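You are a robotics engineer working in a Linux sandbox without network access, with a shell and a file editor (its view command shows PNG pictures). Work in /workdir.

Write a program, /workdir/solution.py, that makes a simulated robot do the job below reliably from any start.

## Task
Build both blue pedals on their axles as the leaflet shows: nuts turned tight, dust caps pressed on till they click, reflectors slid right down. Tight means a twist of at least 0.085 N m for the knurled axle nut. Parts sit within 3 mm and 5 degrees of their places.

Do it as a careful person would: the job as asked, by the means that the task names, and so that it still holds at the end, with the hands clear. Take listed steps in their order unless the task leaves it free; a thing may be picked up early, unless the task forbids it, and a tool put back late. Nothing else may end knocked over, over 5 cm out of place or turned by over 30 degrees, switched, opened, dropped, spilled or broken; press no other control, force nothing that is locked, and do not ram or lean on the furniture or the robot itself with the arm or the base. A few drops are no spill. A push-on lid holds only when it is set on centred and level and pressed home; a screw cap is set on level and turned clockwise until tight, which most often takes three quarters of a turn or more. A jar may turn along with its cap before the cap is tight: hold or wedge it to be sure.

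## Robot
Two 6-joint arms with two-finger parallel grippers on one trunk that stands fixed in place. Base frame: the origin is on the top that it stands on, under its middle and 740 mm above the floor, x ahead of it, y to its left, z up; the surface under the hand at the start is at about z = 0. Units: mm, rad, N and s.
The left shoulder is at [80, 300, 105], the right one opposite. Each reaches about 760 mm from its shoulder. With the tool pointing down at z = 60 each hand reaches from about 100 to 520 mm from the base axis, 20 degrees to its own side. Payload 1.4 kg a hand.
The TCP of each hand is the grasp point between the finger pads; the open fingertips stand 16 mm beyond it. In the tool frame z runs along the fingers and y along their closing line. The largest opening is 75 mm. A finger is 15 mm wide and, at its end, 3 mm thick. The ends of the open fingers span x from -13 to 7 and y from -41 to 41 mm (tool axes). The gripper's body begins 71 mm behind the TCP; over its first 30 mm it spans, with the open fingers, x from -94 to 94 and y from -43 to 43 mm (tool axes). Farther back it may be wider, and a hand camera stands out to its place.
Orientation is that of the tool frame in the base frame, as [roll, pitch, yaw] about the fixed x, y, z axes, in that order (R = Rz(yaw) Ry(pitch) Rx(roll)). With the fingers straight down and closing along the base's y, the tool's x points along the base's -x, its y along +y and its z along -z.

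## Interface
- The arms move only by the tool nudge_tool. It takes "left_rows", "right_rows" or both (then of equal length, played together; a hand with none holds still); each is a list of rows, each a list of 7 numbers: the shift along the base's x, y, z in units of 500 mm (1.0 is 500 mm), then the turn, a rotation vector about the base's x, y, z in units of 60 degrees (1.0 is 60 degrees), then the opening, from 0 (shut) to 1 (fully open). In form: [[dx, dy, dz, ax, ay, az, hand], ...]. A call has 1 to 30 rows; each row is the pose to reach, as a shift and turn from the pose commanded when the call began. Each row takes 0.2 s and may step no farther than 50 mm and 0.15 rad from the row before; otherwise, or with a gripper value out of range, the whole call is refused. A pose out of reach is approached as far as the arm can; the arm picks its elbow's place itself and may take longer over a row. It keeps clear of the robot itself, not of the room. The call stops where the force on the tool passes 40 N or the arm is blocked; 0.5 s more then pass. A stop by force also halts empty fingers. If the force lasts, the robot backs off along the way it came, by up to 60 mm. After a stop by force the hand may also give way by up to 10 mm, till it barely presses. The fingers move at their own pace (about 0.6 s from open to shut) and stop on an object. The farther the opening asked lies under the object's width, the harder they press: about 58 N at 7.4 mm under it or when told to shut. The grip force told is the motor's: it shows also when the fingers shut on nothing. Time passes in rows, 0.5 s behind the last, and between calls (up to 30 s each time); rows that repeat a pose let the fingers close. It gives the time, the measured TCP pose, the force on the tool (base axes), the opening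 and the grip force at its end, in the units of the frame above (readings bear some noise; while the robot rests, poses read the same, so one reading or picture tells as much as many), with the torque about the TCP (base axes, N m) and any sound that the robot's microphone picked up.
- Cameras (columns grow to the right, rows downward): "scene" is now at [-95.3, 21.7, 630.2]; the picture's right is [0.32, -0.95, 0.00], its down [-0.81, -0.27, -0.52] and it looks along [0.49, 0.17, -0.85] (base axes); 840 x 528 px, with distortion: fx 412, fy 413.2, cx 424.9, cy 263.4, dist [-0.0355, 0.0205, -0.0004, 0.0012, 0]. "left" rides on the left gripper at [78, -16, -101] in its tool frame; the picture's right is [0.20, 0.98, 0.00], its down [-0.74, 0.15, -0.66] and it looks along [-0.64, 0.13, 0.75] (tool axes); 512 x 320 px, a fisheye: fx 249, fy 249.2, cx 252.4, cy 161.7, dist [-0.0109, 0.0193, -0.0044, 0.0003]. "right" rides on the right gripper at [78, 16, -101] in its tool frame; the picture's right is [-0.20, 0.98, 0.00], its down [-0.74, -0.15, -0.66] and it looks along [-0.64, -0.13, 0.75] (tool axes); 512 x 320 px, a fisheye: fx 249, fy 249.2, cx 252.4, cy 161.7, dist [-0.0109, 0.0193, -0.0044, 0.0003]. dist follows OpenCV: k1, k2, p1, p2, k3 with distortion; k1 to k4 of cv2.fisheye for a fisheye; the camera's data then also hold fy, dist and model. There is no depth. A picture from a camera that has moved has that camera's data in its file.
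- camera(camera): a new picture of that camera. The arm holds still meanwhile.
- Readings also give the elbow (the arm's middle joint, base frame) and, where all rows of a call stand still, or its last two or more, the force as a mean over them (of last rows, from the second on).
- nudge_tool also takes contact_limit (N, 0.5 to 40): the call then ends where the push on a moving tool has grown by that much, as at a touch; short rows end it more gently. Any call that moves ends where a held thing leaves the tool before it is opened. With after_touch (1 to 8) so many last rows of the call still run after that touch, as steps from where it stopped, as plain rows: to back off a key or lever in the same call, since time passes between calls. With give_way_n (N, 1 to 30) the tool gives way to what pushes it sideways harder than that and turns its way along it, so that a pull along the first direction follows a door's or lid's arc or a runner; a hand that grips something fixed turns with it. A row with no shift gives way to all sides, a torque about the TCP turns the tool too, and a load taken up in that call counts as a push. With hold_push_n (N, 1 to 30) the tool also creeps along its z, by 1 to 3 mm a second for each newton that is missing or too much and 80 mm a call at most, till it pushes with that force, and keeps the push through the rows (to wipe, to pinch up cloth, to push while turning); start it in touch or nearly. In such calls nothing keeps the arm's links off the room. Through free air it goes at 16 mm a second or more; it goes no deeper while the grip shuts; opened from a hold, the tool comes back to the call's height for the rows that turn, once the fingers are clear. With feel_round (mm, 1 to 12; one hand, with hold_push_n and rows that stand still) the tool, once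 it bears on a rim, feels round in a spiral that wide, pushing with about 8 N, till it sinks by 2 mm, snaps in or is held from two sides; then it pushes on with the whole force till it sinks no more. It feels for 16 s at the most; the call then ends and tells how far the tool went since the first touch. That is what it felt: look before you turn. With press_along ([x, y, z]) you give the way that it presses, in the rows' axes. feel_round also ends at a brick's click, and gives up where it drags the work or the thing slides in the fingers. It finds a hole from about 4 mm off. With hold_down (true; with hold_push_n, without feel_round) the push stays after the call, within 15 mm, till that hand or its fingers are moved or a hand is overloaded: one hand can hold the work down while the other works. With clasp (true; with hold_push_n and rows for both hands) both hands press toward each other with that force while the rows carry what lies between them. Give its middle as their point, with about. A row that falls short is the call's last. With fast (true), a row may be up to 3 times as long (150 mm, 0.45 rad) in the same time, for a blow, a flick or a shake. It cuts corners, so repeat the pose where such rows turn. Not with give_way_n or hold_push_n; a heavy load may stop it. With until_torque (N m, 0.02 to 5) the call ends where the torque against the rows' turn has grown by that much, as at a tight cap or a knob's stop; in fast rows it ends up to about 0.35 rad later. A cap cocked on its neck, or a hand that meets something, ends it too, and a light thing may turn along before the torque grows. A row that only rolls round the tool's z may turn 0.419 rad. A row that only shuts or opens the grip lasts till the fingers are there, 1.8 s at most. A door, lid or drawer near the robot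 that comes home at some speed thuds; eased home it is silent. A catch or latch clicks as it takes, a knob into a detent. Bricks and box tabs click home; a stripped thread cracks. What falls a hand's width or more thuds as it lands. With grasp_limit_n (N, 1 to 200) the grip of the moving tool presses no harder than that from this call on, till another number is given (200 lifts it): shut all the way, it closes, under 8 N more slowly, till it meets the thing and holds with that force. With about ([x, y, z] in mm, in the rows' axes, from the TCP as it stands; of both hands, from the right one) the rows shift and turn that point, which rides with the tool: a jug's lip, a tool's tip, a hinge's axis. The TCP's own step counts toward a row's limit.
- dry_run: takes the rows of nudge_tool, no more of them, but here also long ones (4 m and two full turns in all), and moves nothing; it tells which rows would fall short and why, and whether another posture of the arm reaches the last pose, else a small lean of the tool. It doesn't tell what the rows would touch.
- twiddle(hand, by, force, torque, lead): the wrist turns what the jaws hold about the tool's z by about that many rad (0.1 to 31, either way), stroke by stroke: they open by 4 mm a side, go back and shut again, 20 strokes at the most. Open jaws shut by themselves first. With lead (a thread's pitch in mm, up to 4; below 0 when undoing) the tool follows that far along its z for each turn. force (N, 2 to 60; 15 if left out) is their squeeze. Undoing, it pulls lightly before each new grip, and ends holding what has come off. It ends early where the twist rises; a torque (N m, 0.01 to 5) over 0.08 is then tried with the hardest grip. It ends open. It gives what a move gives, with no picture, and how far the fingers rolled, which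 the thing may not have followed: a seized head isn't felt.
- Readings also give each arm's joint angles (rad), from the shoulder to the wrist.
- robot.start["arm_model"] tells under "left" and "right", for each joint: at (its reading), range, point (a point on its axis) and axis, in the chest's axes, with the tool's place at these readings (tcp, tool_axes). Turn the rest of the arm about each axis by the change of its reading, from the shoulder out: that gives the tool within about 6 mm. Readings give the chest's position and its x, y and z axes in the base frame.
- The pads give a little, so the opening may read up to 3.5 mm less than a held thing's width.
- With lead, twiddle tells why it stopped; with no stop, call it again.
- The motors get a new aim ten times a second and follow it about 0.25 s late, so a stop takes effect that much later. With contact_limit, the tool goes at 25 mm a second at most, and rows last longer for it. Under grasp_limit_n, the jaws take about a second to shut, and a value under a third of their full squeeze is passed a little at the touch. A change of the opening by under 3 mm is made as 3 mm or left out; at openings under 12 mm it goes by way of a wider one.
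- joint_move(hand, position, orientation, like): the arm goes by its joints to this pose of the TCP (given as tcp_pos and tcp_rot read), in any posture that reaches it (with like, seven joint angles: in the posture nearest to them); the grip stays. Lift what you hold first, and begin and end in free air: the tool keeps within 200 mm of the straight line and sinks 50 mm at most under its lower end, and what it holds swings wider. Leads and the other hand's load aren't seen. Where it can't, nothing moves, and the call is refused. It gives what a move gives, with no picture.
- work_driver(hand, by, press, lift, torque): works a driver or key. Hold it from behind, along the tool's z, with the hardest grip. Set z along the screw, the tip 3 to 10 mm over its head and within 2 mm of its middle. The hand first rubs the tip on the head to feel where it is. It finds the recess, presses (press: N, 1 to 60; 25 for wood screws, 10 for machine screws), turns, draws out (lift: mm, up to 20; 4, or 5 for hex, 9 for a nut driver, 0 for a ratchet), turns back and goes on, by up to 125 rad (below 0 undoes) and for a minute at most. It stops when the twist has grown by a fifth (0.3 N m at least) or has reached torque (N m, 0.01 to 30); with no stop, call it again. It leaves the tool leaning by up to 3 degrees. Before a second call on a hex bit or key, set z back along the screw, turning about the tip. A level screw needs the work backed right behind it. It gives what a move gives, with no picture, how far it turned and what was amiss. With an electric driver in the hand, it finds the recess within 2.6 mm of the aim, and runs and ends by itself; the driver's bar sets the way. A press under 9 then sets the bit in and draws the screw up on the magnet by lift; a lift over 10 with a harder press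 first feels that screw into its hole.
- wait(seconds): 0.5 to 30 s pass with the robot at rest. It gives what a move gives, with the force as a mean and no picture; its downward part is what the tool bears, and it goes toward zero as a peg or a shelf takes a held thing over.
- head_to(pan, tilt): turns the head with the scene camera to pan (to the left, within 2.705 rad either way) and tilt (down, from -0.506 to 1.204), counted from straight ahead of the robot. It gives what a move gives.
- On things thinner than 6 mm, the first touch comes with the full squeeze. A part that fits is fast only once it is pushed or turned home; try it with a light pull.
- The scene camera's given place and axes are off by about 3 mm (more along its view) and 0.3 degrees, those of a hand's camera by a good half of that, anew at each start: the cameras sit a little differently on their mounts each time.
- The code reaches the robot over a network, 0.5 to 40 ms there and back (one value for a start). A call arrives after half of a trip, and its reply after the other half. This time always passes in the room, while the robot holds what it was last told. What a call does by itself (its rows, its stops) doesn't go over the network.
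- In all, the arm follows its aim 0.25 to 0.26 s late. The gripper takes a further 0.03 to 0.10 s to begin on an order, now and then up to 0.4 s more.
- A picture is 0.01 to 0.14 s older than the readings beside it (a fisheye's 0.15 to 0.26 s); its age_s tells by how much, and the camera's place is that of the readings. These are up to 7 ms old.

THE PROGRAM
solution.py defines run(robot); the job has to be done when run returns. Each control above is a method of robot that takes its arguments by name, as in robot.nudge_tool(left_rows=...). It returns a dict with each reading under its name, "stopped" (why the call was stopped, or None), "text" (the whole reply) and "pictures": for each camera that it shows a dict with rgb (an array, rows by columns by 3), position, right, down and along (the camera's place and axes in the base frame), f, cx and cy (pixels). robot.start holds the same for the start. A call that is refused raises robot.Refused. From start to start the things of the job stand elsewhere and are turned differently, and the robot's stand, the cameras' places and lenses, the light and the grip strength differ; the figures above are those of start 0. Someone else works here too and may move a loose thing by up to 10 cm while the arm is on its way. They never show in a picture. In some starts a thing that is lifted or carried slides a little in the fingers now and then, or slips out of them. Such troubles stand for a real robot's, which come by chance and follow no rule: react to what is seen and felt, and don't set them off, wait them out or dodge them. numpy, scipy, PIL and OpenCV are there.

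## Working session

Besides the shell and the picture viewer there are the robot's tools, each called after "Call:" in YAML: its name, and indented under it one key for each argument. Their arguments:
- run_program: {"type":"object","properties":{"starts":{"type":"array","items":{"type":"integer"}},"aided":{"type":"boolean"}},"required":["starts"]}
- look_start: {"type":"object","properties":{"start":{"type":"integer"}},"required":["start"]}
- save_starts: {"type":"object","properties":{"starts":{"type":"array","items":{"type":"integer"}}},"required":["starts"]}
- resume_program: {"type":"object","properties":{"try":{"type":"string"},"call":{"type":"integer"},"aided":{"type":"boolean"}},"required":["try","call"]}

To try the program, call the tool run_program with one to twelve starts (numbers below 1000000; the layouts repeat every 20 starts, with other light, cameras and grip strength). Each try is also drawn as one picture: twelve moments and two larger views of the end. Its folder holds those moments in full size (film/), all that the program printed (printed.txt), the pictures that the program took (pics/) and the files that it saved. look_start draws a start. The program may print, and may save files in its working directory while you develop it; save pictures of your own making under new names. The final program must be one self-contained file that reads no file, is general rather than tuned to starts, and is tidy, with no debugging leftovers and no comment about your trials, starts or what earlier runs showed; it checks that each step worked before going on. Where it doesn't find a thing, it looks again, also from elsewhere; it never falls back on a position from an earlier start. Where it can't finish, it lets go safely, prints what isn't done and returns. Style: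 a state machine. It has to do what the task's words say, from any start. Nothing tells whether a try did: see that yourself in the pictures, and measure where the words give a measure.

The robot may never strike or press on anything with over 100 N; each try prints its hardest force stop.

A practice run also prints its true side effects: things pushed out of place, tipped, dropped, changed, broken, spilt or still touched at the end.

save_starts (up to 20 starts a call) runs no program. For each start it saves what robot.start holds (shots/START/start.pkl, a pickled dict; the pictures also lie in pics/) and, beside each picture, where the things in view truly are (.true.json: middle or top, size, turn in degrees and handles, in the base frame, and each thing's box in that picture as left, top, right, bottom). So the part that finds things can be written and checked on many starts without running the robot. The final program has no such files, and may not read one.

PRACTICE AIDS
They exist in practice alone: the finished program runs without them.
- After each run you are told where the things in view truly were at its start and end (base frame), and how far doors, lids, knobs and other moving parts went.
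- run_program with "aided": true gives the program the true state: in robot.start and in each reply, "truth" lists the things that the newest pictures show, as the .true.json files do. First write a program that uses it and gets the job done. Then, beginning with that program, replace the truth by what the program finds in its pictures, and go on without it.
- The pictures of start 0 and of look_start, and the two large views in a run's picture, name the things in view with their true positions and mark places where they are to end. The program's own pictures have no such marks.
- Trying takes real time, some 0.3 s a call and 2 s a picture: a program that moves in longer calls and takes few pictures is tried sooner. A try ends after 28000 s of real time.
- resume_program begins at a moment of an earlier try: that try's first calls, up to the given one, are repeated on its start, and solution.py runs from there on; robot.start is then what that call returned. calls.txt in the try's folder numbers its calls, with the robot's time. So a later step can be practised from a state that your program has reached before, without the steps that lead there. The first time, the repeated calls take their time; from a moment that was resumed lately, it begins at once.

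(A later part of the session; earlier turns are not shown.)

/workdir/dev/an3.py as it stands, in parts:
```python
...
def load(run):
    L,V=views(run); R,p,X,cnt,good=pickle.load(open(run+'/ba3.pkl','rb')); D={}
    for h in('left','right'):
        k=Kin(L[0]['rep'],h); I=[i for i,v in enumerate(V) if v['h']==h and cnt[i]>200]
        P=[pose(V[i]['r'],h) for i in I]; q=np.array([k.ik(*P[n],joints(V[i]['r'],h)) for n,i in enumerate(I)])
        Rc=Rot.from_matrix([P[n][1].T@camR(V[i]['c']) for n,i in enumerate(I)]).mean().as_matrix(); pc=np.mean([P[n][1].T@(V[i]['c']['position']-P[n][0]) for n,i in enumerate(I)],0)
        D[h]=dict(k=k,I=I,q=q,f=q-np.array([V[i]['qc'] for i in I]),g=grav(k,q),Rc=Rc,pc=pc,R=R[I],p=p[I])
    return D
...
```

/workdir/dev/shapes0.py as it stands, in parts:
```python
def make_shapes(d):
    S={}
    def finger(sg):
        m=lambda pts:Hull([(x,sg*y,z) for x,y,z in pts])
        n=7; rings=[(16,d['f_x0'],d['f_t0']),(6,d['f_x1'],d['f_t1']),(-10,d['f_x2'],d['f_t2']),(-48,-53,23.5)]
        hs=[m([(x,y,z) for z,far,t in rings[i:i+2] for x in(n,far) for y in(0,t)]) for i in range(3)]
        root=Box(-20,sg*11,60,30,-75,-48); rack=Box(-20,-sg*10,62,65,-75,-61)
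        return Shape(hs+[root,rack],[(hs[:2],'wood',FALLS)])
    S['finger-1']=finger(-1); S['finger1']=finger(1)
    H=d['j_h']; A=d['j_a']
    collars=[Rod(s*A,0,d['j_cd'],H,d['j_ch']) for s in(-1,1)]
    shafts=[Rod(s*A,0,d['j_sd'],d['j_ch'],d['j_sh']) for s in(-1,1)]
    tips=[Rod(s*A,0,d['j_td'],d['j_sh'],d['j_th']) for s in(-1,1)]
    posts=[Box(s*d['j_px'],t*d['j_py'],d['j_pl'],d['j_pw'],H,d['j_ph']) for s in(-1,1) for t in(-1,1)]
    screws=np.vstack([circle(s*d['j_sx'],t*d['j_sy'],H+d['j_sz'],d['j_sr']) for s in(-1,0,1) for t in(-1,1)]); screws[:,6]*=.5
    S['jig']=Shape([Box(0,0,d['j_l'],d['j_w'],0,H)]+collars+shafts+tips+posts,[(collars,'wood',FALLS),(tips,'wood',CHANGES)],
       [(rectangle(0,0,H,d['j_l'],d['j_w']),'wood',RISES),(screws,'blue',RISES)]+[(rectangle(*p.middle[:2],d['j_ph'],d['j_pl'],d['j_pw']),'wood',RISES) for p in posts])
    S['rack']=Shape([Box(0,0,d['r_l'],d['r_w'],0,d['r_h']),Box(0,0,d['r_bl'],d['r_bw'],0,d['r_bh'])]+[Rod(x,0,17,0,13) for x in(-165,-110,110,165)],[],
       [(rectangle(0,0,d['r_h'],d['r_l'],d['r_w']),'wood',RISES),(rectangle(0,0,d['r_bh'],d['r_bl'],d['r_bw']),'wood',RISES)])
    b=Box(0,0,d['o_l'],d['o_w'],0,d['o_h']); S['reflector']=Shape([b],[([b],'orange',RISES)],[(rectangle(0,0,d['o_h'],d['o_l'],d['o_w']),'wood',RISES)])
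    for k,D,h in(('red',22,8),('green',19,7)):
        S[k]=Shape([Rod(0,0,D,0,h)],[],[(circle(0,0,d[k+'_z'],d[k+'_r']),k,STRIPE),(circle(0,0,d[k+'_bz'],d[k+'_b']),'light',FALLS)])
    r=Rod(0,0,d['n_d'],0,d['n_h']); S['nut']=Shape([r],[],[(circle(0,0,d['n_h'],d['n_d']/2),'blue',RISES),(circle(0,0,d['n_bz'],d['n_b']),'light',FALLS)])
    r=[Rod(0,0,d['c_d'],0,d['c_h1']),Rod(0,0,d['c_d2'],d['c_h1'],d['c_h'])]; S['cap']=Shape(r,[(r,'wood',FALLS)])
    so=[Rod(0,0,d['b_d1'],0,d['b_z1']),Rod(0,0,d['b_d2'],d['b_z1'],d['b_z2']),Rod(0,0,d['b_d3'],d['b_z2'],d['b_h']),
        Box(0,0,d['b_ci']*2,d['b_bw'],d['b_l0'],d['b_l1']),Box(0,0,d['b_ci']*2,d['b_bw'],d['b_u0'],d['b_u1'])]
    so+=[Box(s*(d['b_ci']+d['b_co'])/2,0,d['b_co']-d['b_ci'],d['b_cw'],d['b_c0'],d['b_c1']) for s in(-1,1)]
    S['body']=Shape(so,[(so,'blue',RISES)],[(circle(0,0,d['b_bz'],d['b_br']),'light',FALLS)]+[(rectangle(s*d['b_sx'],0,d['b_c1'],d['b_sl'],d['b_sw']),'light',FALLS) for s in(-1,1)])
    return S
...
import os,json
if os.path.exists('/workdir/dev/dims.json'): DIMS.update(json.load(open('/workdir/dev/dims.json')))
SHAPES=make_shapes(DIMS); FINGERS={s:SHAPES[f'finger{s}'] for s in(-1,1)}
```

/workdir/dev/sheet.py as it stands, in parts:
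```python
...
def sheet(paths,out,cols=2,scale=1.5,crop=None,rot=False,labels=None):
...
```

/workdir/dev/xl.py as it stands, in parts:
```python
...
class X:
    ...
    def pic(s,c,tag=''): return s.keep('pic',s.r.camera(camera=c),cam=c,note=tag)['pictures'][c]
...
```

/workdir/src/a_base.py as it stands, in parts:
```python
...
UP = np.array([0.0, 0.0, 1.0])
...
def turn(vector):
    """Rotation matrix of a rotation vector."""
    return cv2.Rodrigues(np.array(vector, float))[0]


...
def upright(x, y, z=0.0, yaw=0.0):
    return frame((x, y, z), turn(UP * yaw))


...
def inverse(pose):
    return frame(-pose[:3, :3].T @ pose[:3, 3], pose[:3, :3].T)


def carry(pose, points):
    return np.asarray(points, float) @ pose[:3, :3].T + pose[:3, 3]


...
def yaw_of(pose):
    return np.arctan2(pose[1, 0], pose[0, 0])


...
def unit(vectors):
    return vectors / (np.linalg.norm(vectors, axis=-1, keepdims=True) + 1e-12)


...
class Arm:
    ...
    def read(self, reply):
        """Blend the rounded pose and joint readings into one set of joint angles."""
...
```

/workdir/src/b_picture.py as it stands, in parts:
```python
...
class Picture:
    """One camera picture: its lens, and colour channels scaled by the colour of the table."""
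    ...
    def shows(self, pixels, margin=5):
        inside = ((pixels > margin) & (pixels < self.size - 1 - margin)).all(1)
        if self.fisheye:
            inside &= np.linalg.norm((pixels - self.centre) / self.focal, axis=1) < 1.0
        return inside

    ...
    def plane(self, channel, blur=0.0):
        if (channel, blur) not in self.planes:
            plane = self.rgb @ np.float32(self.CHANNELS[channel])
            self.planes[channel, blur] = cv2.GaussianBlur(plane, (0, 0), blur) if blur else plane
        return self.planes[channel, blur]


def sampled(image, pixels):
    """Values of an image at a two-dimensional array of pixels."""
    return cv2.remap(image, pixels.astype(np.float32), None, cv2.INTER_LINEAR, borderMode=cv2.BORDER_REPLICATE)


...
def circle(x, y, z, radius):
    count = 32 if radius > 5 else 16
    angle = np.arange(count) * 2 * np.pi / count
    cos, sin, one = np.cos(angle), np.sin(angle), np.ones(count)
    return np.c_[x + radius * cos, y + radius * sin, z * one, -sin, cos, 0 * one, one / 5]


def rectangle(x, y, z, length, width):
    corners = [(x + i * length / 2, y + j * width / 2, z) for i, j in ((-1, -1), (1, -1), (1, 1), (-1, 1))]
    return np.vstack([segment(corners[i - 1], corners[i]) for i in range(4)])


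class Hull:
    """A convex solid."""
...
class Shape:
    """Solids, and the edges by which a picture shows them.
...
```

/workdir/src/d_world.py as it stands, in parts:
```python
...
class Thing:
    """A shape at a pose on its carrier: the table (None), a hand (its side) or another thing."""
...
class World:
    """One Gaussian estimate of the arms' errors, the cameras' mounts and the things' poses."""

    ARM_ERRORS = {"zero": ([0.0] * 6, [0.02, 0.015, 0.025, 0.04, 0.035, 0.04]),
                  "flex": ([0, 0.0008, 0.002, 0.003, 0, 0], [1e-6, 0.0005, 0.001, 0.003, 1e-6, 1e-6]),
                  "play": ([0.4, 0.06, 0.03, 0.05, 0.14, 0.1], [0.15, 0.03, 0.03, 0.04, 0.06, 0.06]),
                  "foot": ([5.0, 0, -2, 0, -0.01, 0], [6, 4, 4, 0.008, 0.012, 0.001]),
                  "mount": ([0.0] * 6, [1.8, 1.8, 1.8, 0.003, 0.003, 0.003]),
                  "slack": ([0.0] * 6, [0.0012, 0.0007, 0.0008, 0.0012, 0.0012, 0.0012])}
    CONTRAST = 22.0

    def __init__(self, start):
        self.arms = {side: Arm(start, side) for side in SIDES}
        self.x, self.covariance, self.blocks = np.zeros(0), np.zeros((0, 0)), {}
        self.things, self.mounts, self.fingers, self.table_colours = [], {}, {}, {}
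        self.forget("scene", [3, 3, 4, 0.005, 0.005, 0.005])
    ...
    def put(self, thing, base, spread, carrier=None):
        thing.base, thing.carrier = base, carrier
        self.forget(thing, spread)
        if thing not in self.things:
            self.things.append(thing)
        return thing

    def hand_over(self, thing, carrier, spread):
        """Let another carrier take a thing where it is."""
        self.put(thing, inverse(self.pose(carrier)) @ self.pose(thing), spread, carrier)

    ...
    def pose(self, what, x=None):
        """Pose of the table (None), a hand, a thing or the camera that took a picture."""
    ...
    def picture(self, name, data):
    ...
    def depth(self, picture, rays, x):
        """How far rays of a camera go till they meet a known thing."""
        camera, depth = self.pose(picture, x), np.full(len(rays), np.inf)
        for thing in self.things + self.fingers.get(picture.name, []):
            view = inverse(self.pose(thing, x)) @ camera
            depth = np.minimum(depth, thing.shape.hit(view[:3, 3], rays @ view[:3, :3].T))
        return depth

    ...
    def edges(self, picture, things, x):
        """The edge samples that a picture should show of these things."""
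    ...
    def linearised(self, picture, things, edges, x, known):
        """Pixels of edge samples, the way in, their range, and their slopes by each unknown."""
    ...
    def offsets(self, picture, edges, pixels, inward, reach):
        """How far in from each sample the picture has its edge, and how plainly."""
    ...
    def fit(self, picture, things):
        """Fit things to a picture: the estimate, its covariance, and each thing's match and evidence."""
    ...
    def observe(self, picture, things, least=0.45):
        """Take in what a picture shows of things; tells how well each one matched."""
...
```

View /workdir/v/a.png

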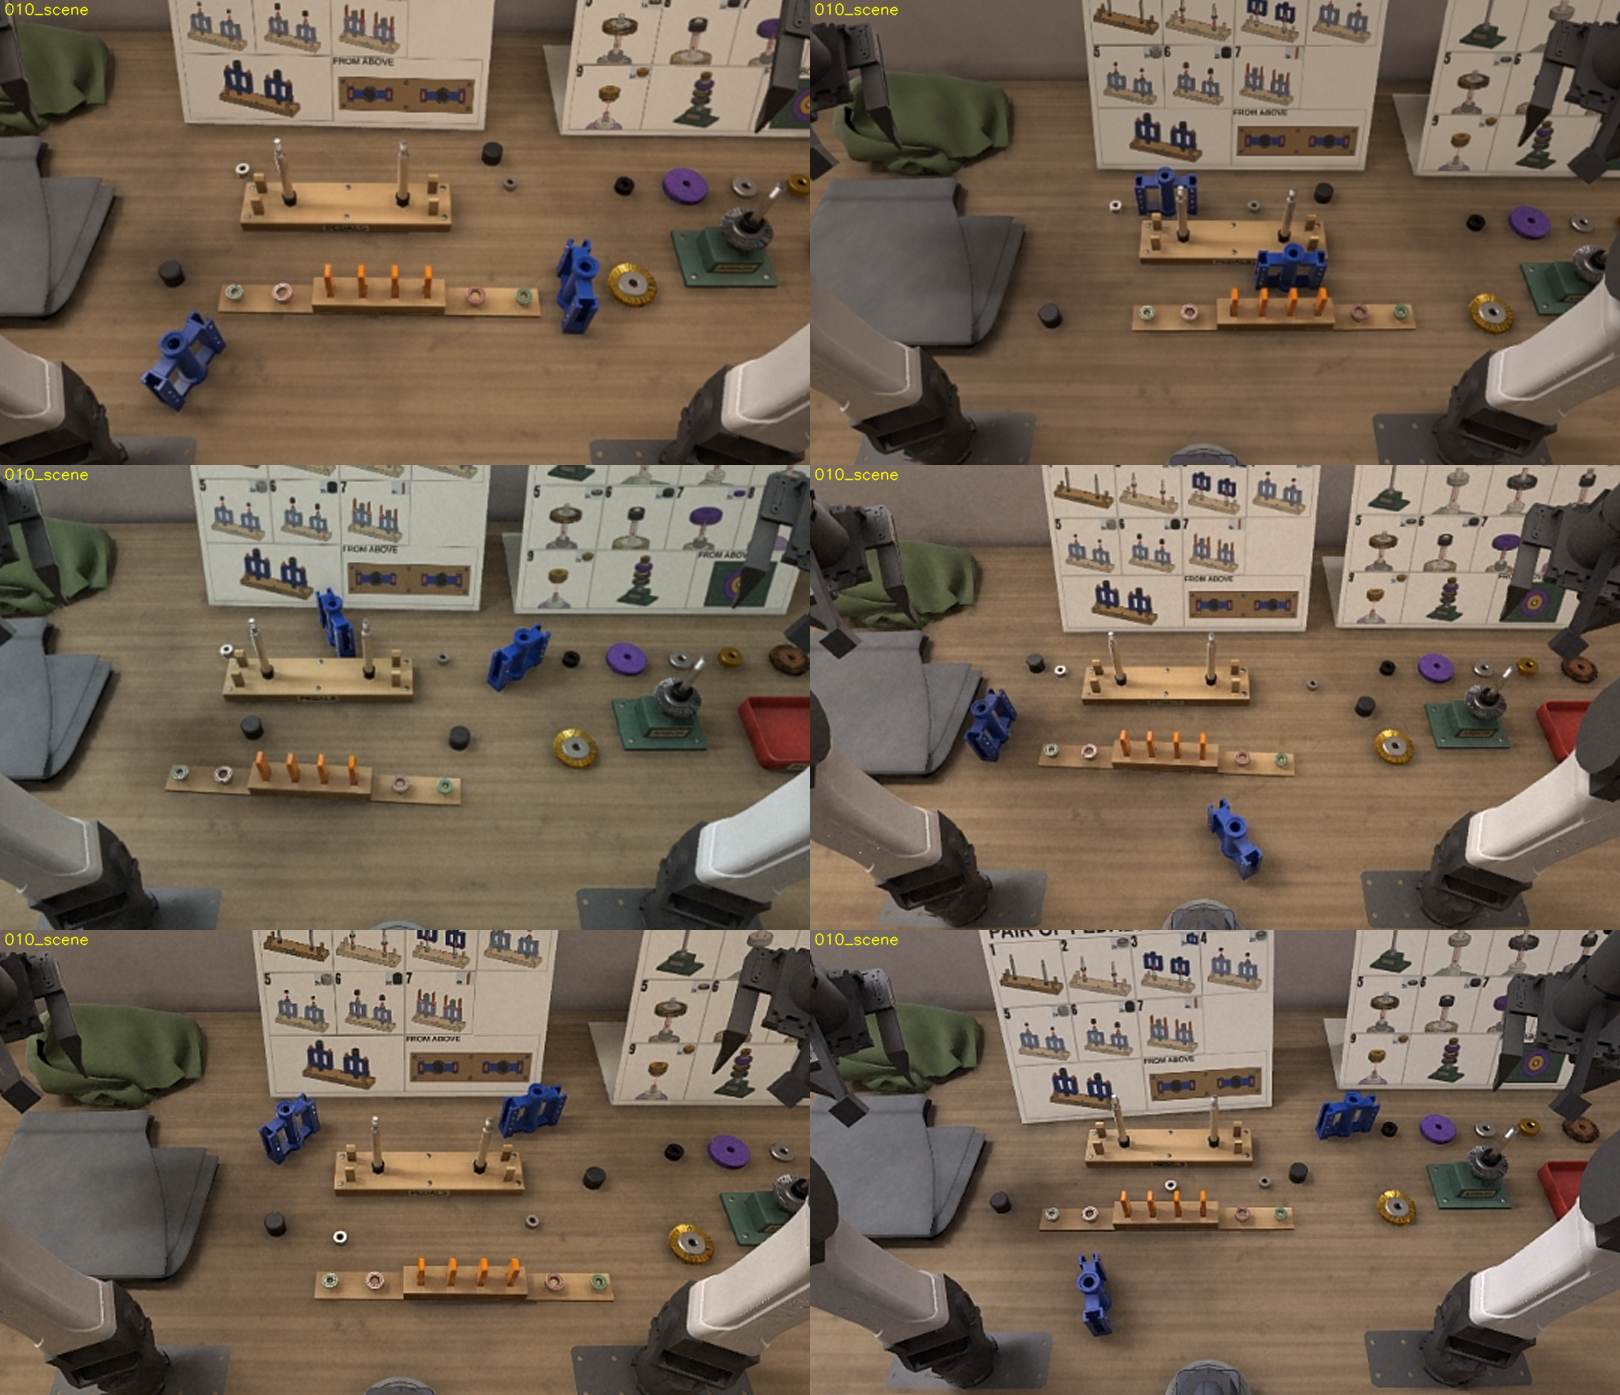

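View /workdir/v/b.png

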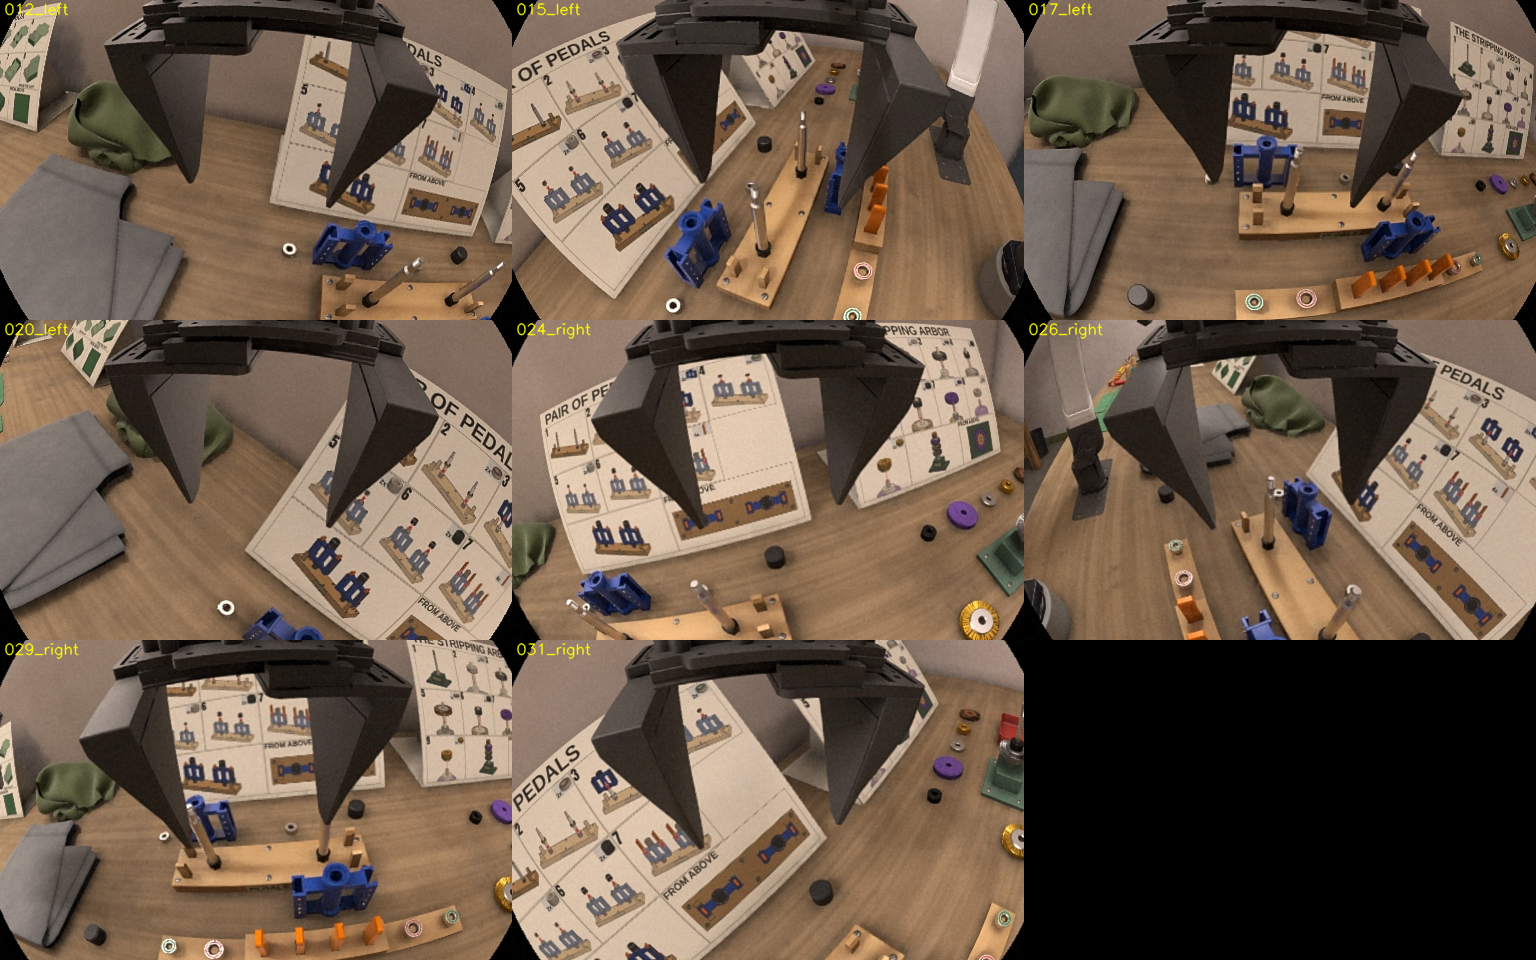

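```bash
cd /workdir && cat > src/c_shapes.py <<'E'


# ---------------------------------------------------------------- the things of the job

AXLE_SPACING, AXLE_TOP, SHOULDER, COLLAR = 70.0, 128.0, 106.0, 31.0
SLOT_SPACING = 37.2
RACK_PLACES = {"red": [(-110, 13), (110, 13)], "green": [(-165, 13), (165, 13)],
               "reflector": [(-54, 5), (-18, 5), (18, 5), (54, 5)]}


def finger_shape(sign):
    rings = ((16, -3.6, 2.7), (6, -13.0, 4.55), (-10, -25.1, 7.4), (-48, -53.0, 23.5))
    blade = [Hull([(x, sign * y, z) for z, far, thick in rings[i:i + 2] for x in (7, far) for y in (0, thick)])
             for i in range(3)]
    root = [Box(-20, sign * 11, 60, 30, -75, -48), Box(-20, -sign * 10, 62, 65, -75, -61)]
    return Shape(blade + root, [(blade[:2], "wood", FALLS)])


def jig_shape():
    ends = (-AXLE_SPACING, AXLE_SPACING)
    collars = [Rod(x, 0, 15.0, 19.4, 30.7) for x in ends]
    shafts = [Rod(x, 0, 12.0, 30.7, SHOULDER) for x in ends]
    tips = [Rod(x, 0, 7.8, SHOULDER, AXLE_TOP) for x in ends]
    posts = [Box(x, y, 12.1, 5.6, 19.4, 49.9) for x in (-107.1, 107.1) for y in (-18.3, 18.3)]
    screws = np.vstack([circle(x, y, 20.4, 3.7) for x in (-121.1, 0, 121.1) for y in (-22.9, 22.9)])
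    screws[:, 6] /= 2
    marks = [(rectangle(0, 0, 19.4, 259.8, 63.7), "wood", RISES), (screws, "blue", RISES)]
    marks += [(rectangle(*post.middle[:2], 49.9, 12.1, 5.6), "wood", RISES) for post in posts]
    return Shape([Box(0, 0, 259.8, 63.7, 0, 19.4)] + collars + shafts + tips + posts,
                 [(collars, "wood", FALLS), (tips, "wood", CHANGES)], marks)


def rack_shape():
    stands = [Rod(x, 0, 17, 0, z) for x, z in RACK_PLACES["red"] + RACK_PLACES["green"]]
    marks = [(rectangle(0, 0, 5.0, 370, 35.7), "wood", RISES), (rectangle(0, 0, 23.7, 150, 36), "wood", RISES)]
    return Shape([Box(0, 0, 370, 35.7, 0, 5.0), Box(0, 0, 150, 36, 0, 23.7)] + stands, [], marks)


def body_shape():
    solids = [Rod(0, 0, 28.0, 0, 10.5), Rod(0, 0, 19.6, 10.5, 70.1), Rod(0, 0, 26.3, 70.1, 78.0),
              Box(0, 0, 60.8, 15.6, 0.7, 7.7), Box(0, 0, 60.8, 15.6, 56.6, 64.0)]
    solids += [Box(x, 0, 12.6, 23.7, 0.8, 64.1) for x in (-36.7, 36.7)]
    slots = [(rectangle(x, 0, 64.1, 8.0, 16.7), "light", FALLS) for x in (-SLOT_SPACING, SLOT_SPACING)]
    return Shape(solids, [(solids, "blue", RISES)], [(circle(0, 0, 75.4, 5.7), "light", FALLS)] + slots)


def bearing_shape(colour, diameter, height, seal, bore):
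    marks = [(circle(0, 0, height, seal), colour, STRIPE), (circle(0, 0, height - 0.8, bore), "light", FALLS)]
    return Shape([Rod(0, 0, diameter, 0, height)], [], marks)


def nut_shape():
    marks = [(circle(0, 0, 10.2, 8.45), "blue", RISES), (circle(0, 0, 9.9, 3.7), "light", FALLS)]
    return Shape([Rod(0, 0, 17.0, 0, 10.2)], [], marks)


def cap_shape():
    solids = [Rod(0, 0, 26.3, 0, 19.3)]
    return Shape(solids, [(solids, "wood", FALLS)])


def reflector_shape():
    solids = [Box(0, 0, 7.0, 15.6, 0, 63.0)]
    return Shape(solids, [(solids, "orange", RISES)], [(rectangle(0, 0, 63.0, 7.0, 15.6), "wood", RISES)])


FINGERS = {sign: finger_shape(sign) for sign in (-1, 1)}
SHAPES = {"jig": jig_shape(), "rack": rack_shape(), "body": body_shape(), "nut": nut_shape(), "cap": cap_shape(),
          "red": bearing_shape("red", 22, 8, 8.5, 6.15), "green": bearing_shape("green", 19, 7, 6.6, 4.1),
          "reflector": reflector_shape()}
E
cat > dev/lib.py <<'E'
import pickle,sys,time,glob,json,os
for f in sorted(glob.glob('/workdir/src/[a-z]_*.py')): exec(compile(open(f).read(),f,'exec'))
sys.path.insert(0,'/workdir/dev'); from sheet import sheet
np.set_printoptions(precision=2, suppress=True, linewidth=200)
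rad=np.radians; deg=np.degrees
def overlay(w,pic,things,scale=2,crop=None,x=None):
    x=w.x if x is None else x
    im=(255*np.clip(pic.rgb[:,:,::-1]/255,0,1)**.8).astype(np.uint8); o=np.zeros(2)
    if crop is not None:
        x0,y0,x1,y1=[int(v) for v in crop]; im=cv2.copyMakeBorder(im,200,200,200,200,0)[y0+200:y1+200,x0+200:x1+200]; o=np.array([x0,y0])
    im=cv2.resize(im,None,fx=scale,fy=scale,interpolation=cv2.INTER_CUBIC)
    E=w.edges(pic,things,x)
    if E.count:
        px,inw,_,_=w.linearised(pic,things,E,x,{}); off,pl=w.offsets(pic,E,px,inw,2.5)
        for p,d,s in zip(px,off,pl):
            c=(0,255,0) if abs(d)<.7 and s>.4 else (0,255,255) if s>.4 else (0,0,255)
            cv2.circle(im,tuple((((p-o+.5)*scale-.5)*16).astype(int).tolist()),14,c,-1,cv2.LINE_AA,4)
    return im
NAMES={'large red bearing':'red','small green bearing':'green','pedal body':'body','pedal reflector':'reflector','knurled axle nut':'nut','pedal dust cap':'cap'}
def truth(s):
    T={}
    for f in glob.glob(f'/workdir/shots/{s%20}/pics/000_*.true.json'):
        for t in json.load(open(f))['things']:
            if 'centre' in t: T[(NAMES.get(t['name'],t['name']),)+tuple(t['centre'])]=t.get('yaw',0)
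    return [k+(v,) for k,v in T.items()]
E
python3 - <<'E'
import sys; sys.path.insert(0,'dev')
from lib import *
for s in range(20):
    print(s,'; '.join('%s %d,%d%s'%(k,x,y,'@%d'%a if k=='body' else '') for k,x,y,z,a in sorted(truth(s)) if k in('body','nut','cap','green')))
L=pickle.load(open('data/s0/log.pkl','rb'))
print([(e['tag'],e.get('cam')) for e in L])
E
```

```text
0 body 165,217@153; body 258,-205@177; cap 286,262; cap 476,-131; green 253,-148; green 256,182; nut 427,-150; nut 448,201
1 body 163,111@89; body 438,-101@-144; cap 255,-91; cap 542,293; green 265,296; green 300,-32; nut 312,-100; nut 451,222
2 body 275,-112@-89; body 402,55@-89; cap 218,201; cap 426,-179; green 219,74; green 222,-256; nut 401,133; nut 402,-73
3 body 394,-179@-5; body 417,227@175; cap 278,-174; cap 318,266; green 209,-102; green 243,226; nut 317,46; nut 443,-134
4 body 310,-183@77; body 459,126@-91; cap 402,-182; cap 444,216; green 242,-89; green 266,240; nut 315,5; nut 427,-99
5 body 406,-166@-52; body 468,91@-155; cap 289,-80; cap 305,193; green 216,-57; green 233,272; nut 426,-65; nut 440,251
6 body 428,277@56; body 453,-119@-66; cap 271,229; cap 371,-184; green 226,152; green 242,-177; nut 296,-125; nut 303,172
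7 body 126,-37@31; body 297,309@172; cap 346,-248; cap 432,278; green 248,-110; green 263,220; nut 390,-173; nut 418,235
8 body 414,300@-17; body 476,-3@76; cap 224,258; cap 385,-162; green 221,-139; green 247,190; nut 310,168; nut 334,-105
9 body 402,-138@177; body 418,260@-46; cap 317,-157; cap 376,358; green 195,-94; green 205,236; nut 270,233; nut 303,-58
10 body 384,-177@158; body 468,285@4; cap 246,-189; cap 334,308; green 244,299; green 255,-31; nut 318,156; nut 461,-114
11 body 397,156@141; body 430,-193@107; cap 254,165; cap 327,-272; green 168,-244; green 170,86; nut 235,78; nut 260,-176
12 body 127,172@-119; body 466,31@162; cap 315,203; cap 404,-164; green 260,-105; green 260,225; nut 359,291; nut 405,-98
13 body 215,-200@-18; body 468,137@-134; cap 287,267; cap 423,-121; green 216,-83; green 230,247; nut 313,-79; nut 381,286
14 body 319,189@-108; body 406,-76@-82; cap 264,-183; cap 407,222; green 178,131; green 190,-198; nut 251,-12; nut 255,43
15 body 421,-171@-149; body 449,174@131; cap 229,-208; cap 366,298; green 250,221; green 309,-104; nut 380,232; nut 481,-50
16 body 133,144@-169; body 428,-224@102; cap 285,308; cap 336,-139; green 260,-105; green 260,225; nut 315,56; nut 321,-87
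17 body 165,90@-87; body 464,-37@104; cap 394,206; cap 473,-261; green 260,-155; green 260,175; nut 339,264; nut 341,-142
18 body 132,74@-20; body 456,119@-128; cap 400,264; cap 414,-213; green 252,-138; green 286,190; nut 341,252; nut 398,-131
19 body 180,-127@-81; body 452,145@-87; cap 408,273; cap 413,-211; green 243,269; green 262,-61; nut 307,45; nut 320,101
[('start', None), ('jm', None), ('play', None), ('play', None), ('jm', None), ('play', None), ('play', None), ('head', None), ('w', None), ('pic', 'scene'), ('play', None), ('pic', 'left'), ('play', None), ('pic', 'left'), ('play', None), ('pic', 'left'), ('play', None), ('pic', 'left'), ('play', None), ('play', None), ('pic', 'right'), ('play', None), ('pic', 'right'), ('play', None), ('pic', 'right'), ('play', None), ('pic', 'right'), ('play', None)]
```

```bash
cd /workdir && cat > src/e_find.py <<'E'


# ---------------------------------------------------------------- finding things on the table

CELL = 2.0
TABLE_GRID = np.mgrid[70:590:CELL, -440:440:CELL].transpose(1, 2, 0)

# kind: channel, its change from the table's value, height, length and width of the patch that it makes
PATCHES = {"jig": ("wood", 30, 19, 260, 64), "rack": ("wood", 25, 10, 370, 36), "body": ("blue", 50, 40, 70, 36),
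           "cap": ("wood", -60, 12, 26, 26), "nut": ("blue", 25, 8, 16, 16), "red": ("red", 12, 7, 20, 20),
           "green": ("green", 12, 6, 18, 18), "reflector": ("orange", 50, 25, 16, 16)}


def seeds(world, picture, kind, count):
    """Poses at which a view from above has the patch that a kind of thing would make."""
    channel, change, height, length, width = PATCHES[kind]
    points = np.insert(TABLE_GRID.reshape(-1, 2), 2, height, axis=1)
    rays = carry(inverse(world.pose(picture)), points)
    pixels = picture.pixels(rays)
    view = sampled(picture.plane(channel), pixels.reshape(TABLE_GRID.shape))
    view = np.clip((view - Picture.TABLE @ Picture.CHANNELS[channel]) / change, -0.3, 1).ravel()
    lit = np.flatnonzero(view > 0.25)
    view[lit[np.isfinite(world.depth(picture, unit(rays[lit]), world.x))]] = 0
    view = (view * picture.shows(pixels)).reshape(TABLE_GRID.shape[:2]).astype(np.float32)
    reach = int(length / 2 / CELL) + 8
    cells = np.mgrid[-reach:reach + 1, -reach:reach + 1].transpose(1, 2, 0) * CELL
    yaws = [0.0] if length == width else np.arange(0, np.pi, max(0.06, 28 / length))
    scores = []
    for yaw in yaws:
        beyond = np.abs(cells @ turn(UP * yaw)[:2, :2]) - [length / 2, width / 2]
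        beyond = np.linalg.norm(cells, axis=2) - length / 2 if length == width else beyond.max(2)
        inner, outer = beyond < 0, (beyond > 3) & (beyond < 12)
        scores.append(cv2.filter2D(view, -1, inner / inner.sum() - outer / outer.sum()))
    best, turned = np.max(scores, axis=0), np.argmax(scores, axis=0)
    for _ in range(count):
        cell = np.unravel_index(best.argmax(), best.shape)
        if best[cell] < 0.2:
            return
        yield upright(*TABLE_GRID[cell], 0, yaws[turned[cell]])
        best[np.linalg.norm(TABLE_GRID - TABLE_GRID[cell], axis=2) < width] = 0


def on_table(shift, yaw):
    """Spread of a thing that stands on the table."""
    return [shift, shift, 0.02, 1e-4, 1e-4, yaw]


def find(world, picture, kind, least=0.5):
    """The best match of a kind of thing that is not yet known, taken into the world; or None."""
    thing, best = Thing(kind, SHAPES[kind], None), (least, None)
    spread = {"jig": on_table(4, 0.04), "rack": on_table(5, 0.04), "body": on_table(8, 0.25),
              "reflector": on_table(8, 0.4)}.get(kind, on_table(4, 1e-4))
    turns = np.arange(4) * np.pi / 4 if kind in ("body", "reflector") else [0.0]
    for seed in list(seeds(world, picture, kind, 8 if len(turns) == 1 else 3)):
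        for yaw in turns:
            world.put(thing, seed @ upright(0, 0, 0, yaw), spread)
            x, _, match, evidence = world.fit(picture, [thing])
            score = match[0] * evidence[0] / (evidence[0] + 1)
            print('   ', kind, world.pose(thing, x)[:2, 3], round(np.degrees(yaw_of(world.pose(thing, x)))), match, evidence) if DEBUG else 0
            if score > best[0]:
                best = score, world.pose(thing, x)
    if best[1] is None:
        return world.drop(thing)
    world.put(thing, best[1], spread)
    world.observe(picture, [thing], 0.0)
    return thing
DEBUG=False
E
python3 - <<'E'
import re
s=open('/workdir/src/d_world.py').read()
s=s.replace('''    def hand_over(''','''    def drop(self, thing):
        """Take a thing out of the estimate."""
        if thing in self.things:
            self.things.remove(thing)
            block = self.blocks.pop(thing)
            self.x = np.delete(self.x, block)
            self.covariance = np.delete(np.delete(self.covariance, block, 0), block, 1)
            self.blocks = {key: other - 6 * (other > block[0]) for key, other in self.blocks.items()}

    def hand_over(''')
s=s.replace('"mount": ([0.0] * 6, [1.8, 1.8, 1.8,','"mount": ([0.0] * 6, [1.8, 1.8, 2.5,')
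open('/workdir/src/d_world.py','w').write(s)
E
cat > dev/t_find.py <<'E'
from lib import *
import lib
lib.DEBUG=len(sys.argv)>2
ims=[]
for s in eval(sys.argv[1]):
    L=pickle.load(open(f'data/s{s}/log.pkl','rb')); w=World(L[0]['rep']); T=truth(s)
    e=L[9]; pic=w.picture('scene',e['rep']['pictures']['scene']); out=[]; t0=time.time()
    for kind in('body','body','jig','rack','cap','cap','nut','nut'):
        t=find(w,pic,kind)
        if t is None: out.append(kind+' NONE'); continue
        if kind=='rack':
            for k,pl in RACK_PLACES.items():
                for x,z in pl: w.put(Thing(k,SHAPES[k],None),upright(x,0,z),[.4,.4,.02,1e-3,1e-3,.02],t)
        p=w.pose(t); m=w.fit(pic,[t])[2][0]
        tr=[np.array(u[1:3]) for u in T if u[0]==kind]
        if kind=='rack': tr=[np.mean([u[1:3] for u in T if u[0]=='green'],0)]
        if tr:
            d=min(np.linalg.norm(p[:2,3]-u) for u in tr); out.append('%s %.0f%s m%.2f'%(kind,d,' WRONG' if d>15 else '',m))
        else: out.append('%s %.0f,%.0f@%.0f m%.2f'%(kind,*p[:2,3],deg(yaw_of(p)),m))
    print(s,'%.1fs'%(time.time()-t0),' | '.join(out))
    ims.append(overlay(w,pic,w.things,2.5,(200,130,600,380)))
sheet(ims[:4],'v/a.png',2,1)
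E
export OMP_NUM_THREADS=1 OPENBLAS_NUM_THREADS=1; python3 dev/t_find.py [0] 1
```

```text
    body [ 263.4 -202.5] 177 [0.77] [44.85]
    body [ 263.43 -202.4 ] 177 [0.77] [44.85]
    body [ 267.1  -216.41] -102 [0.15] [52.32]
    body [ 266.06 -201.69] -56 [0.24] [44.85]
    body [ 393.54 -350.41] 125 [0.13] [44.48]
    body [ 387.48 -353.53] 179 [0.14] [44.17]
    body [ 393.36 -337.7 ] -145 [0.08] [54.86]
    body [ 388.38 -367.19] -101 [0.09] [53.2]
    body [591.75 166.17] -7 [0.15] [44.4]
    body [590.79 175.86] 16 [0.15] [57.65]
    body [589.38 177.86] 98 [0.12] [59.56]
    body [589.64 173.71] 140 [0.13] [50.92]
    body [ 391.38 -351.77] 125 [0.13] [44.34]
    body [ 384.68 -355.75] 180 [0.13] [44.17]
    body [ 389.64 -336.36] -146 [0.08] [54.66]
    body [ 389.3  -374.21] -102 [0.09] [52.71]
    body [593.78 163.92] -8 [0.17] [44.06]
    body [593.29 175.7 ] 15 [0.13] [60.67]
    body [594.31 178.6 ] 100 [0.13] [60.2]
    body [595.04 173.03] 139 [0.14] [50.92]
    body [169.71 219.68] 80 [0.23] [44.97]
    body [169.37 219.84] 153 [0.83] [50.58]
    body [169.31 219.87] 153 [0.83] [50.58]
    body [193.53 204.42] -147 [0.13] [58.]
    jig [385.75  61.69] 90 [0.68] [64.91]
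    jig [384.91 127.95] 90 [0.09] [65.63]
    jig [272.8  -41.74] 83 [0.1] [63.73]
    jig [383.55  -3.65] 90 [0.13] [64.26]
    jig [273.57  45.7 ] 96 [0.1] [63.93]
    jig [ 541.56 -253.37] 9 [0.16] [57.1]
    jig [549.24   8.48] 86 [0.14] [65.4]
    jig [267.06 113.72] 93 [0.1] [64.6]
    rack [545.25  61.52] 87 [0.24] [22.31]
    rack [546.75 118.  ] 88 [0.17] [22.31]
    rack [256.84  18.98] 89 [0.84] [22.31]
    rack [543.61  21.49] 87 [0.13] [22.31]
    rack [256.63  44.57] 89 [0.42] [22.26]
    rack [541.95  -5.38] 87 [0.18] [22.31]
    rack [256.6   -9.32] 89 [0.41] [22.26]
    rack [548.46 155.  ] 88 [0.16] [22.31]
    cap [ 588.87 -305.97] 0 [0.4] [11.17]
    cap [ 425.48 -298.65] 0 [0.34] [11.17]
    cap [ 477.94 -129.04] 0 [0.94] [11.17]
    cap [ 140.08 -335.98] 0 [0.33] [11.17]
    cap [597.25 178.35] 0 [0.44] [11.37]
    cap [ 541.8  -412.59] 0 [0.22] [11.17]
    cap [140.06 338.51] 0 [0.3] [11.17]
    cap [ 276.44 -275.74] 0 [0.32] [11.17]
    cap [ 589.26 -306.22] 0 [0.4] [11.17]
    cap [ 426.3 -299.8] 0 [0.37] [11.17]
    cap [ 139.92 -335.8 ] 0 [0.34] [11.17]
    cap [598.01 178.62] 0 [0.44] [11.37]
    cap [ 542.83 -413.58] 0 [0.23] [11.17]
    cap [140.11 338.41] 0 [0.31] [11.17]
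    cap [580.17  30.2 ] 0 [0.29] [11.17]
    cap [ 276.88 -275.71] 0 [0.31] [11.17]
    nut [589.62  56.53] 0 [0.5] [9.6]
    nut [ 428.03 -148.53] 0 [0.79] [9.6]
    nut [588.11 181.95] 0 [0.24] [9.6]
    nut [ 276.42 -276.93] 0 [0.17] [9.6]
    nut [589.16  21.03] 0 [0.51] [9.6]
    nut [449.44 203.31] 0 [0.8] [9.6]
    nut [194. 220.] 0 [0.] [0.]
    nut [589.01  26.62] 0 [0.52] [9.6]
    nut [589.77  56.23] 0 [0.5] [9.6]
    nut [ 428.05 -148.52] 0 [0.78] [9.6]
    nut [588.13 182.06] 0 [0.25] [9.6]
    nut [589.18  21.21] 0 [0.51] [9.6]
    nut [ 276.51 -277.02] 0 [0.18] [9.6]
    nut [194. 220.] 0 [0.] [0.]
    nut [589.19  25.95] 0 [0.52] [9.6]
    nut [ 276.45 -280.92] 0 [0.17] [9.6]
0 4.8s body 3 m0.78 | body 4 m0.83 | jig 386,62@90 m0.68 | rack 3 m0.88 | cap 2 m0.94 | cap NONE | nut 3 m0.80 | nut 2 m0.78
```

```bash
cd /workdir && export OMP_NUM_THREADS=1 OPENBLAS_NUM_THREADS=1; cat > /tmp/t.py <<'E'
import sys; sys.path.insert(0,'/workdir/dev')
from lib import *
ims=[]
for s in (0,1,5,8,15,17):
    L=pickle.load(open(f'data/s{s}/log.pkl','rb')); w=World(L[0]['rep'])
    pic=w.picture('scene',L[9]['rep']['pictures']['scene'])
    G=np.mgrid[60:660:2,-440:440:2].transpose(1,2,0).astype(float)
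    px=pic.pixels(carry(inverse(w.pose(pic)),np.insert(G.reshape(-1,2),2,0,1))).reshape(G.shape)
    v=sampled(pic.rgb,px); b=cv2.GaussianBlur(v,(0,0),1)
    sat=(b[...,0]-b[...,2])/(b.sum(2)+1)*3; hue=(b[...,0]+b[...,2]-2*b[...,1])/(b.sum(2)+1)*3
    ims+= [np.clip(v[::-1,::-1,::-1],0,255).astype(np.uint8), cv2.cvtColor(np.clip(sat*300,0,255).astype(np.uint8)[::-1,::-1].copy(),8)]
    print(s, b[270,215],sat[270,215])
sheet(ims,'v/a.png',4,1)
E
python3 /tmp/t.py
```

```text
0 [138.03 102.49  66.05] 0.7019878
1 [108.47  72.86  64.3 ] 0.53726465
5 [134.61  99.84  65.61] 0.6875752
8 [92.85 64.89 61.44] 0.4279626
15 [49.11 43.71 39.68] 0.21194606
17 [216.05 197.05 176.37] 0.2016012
```

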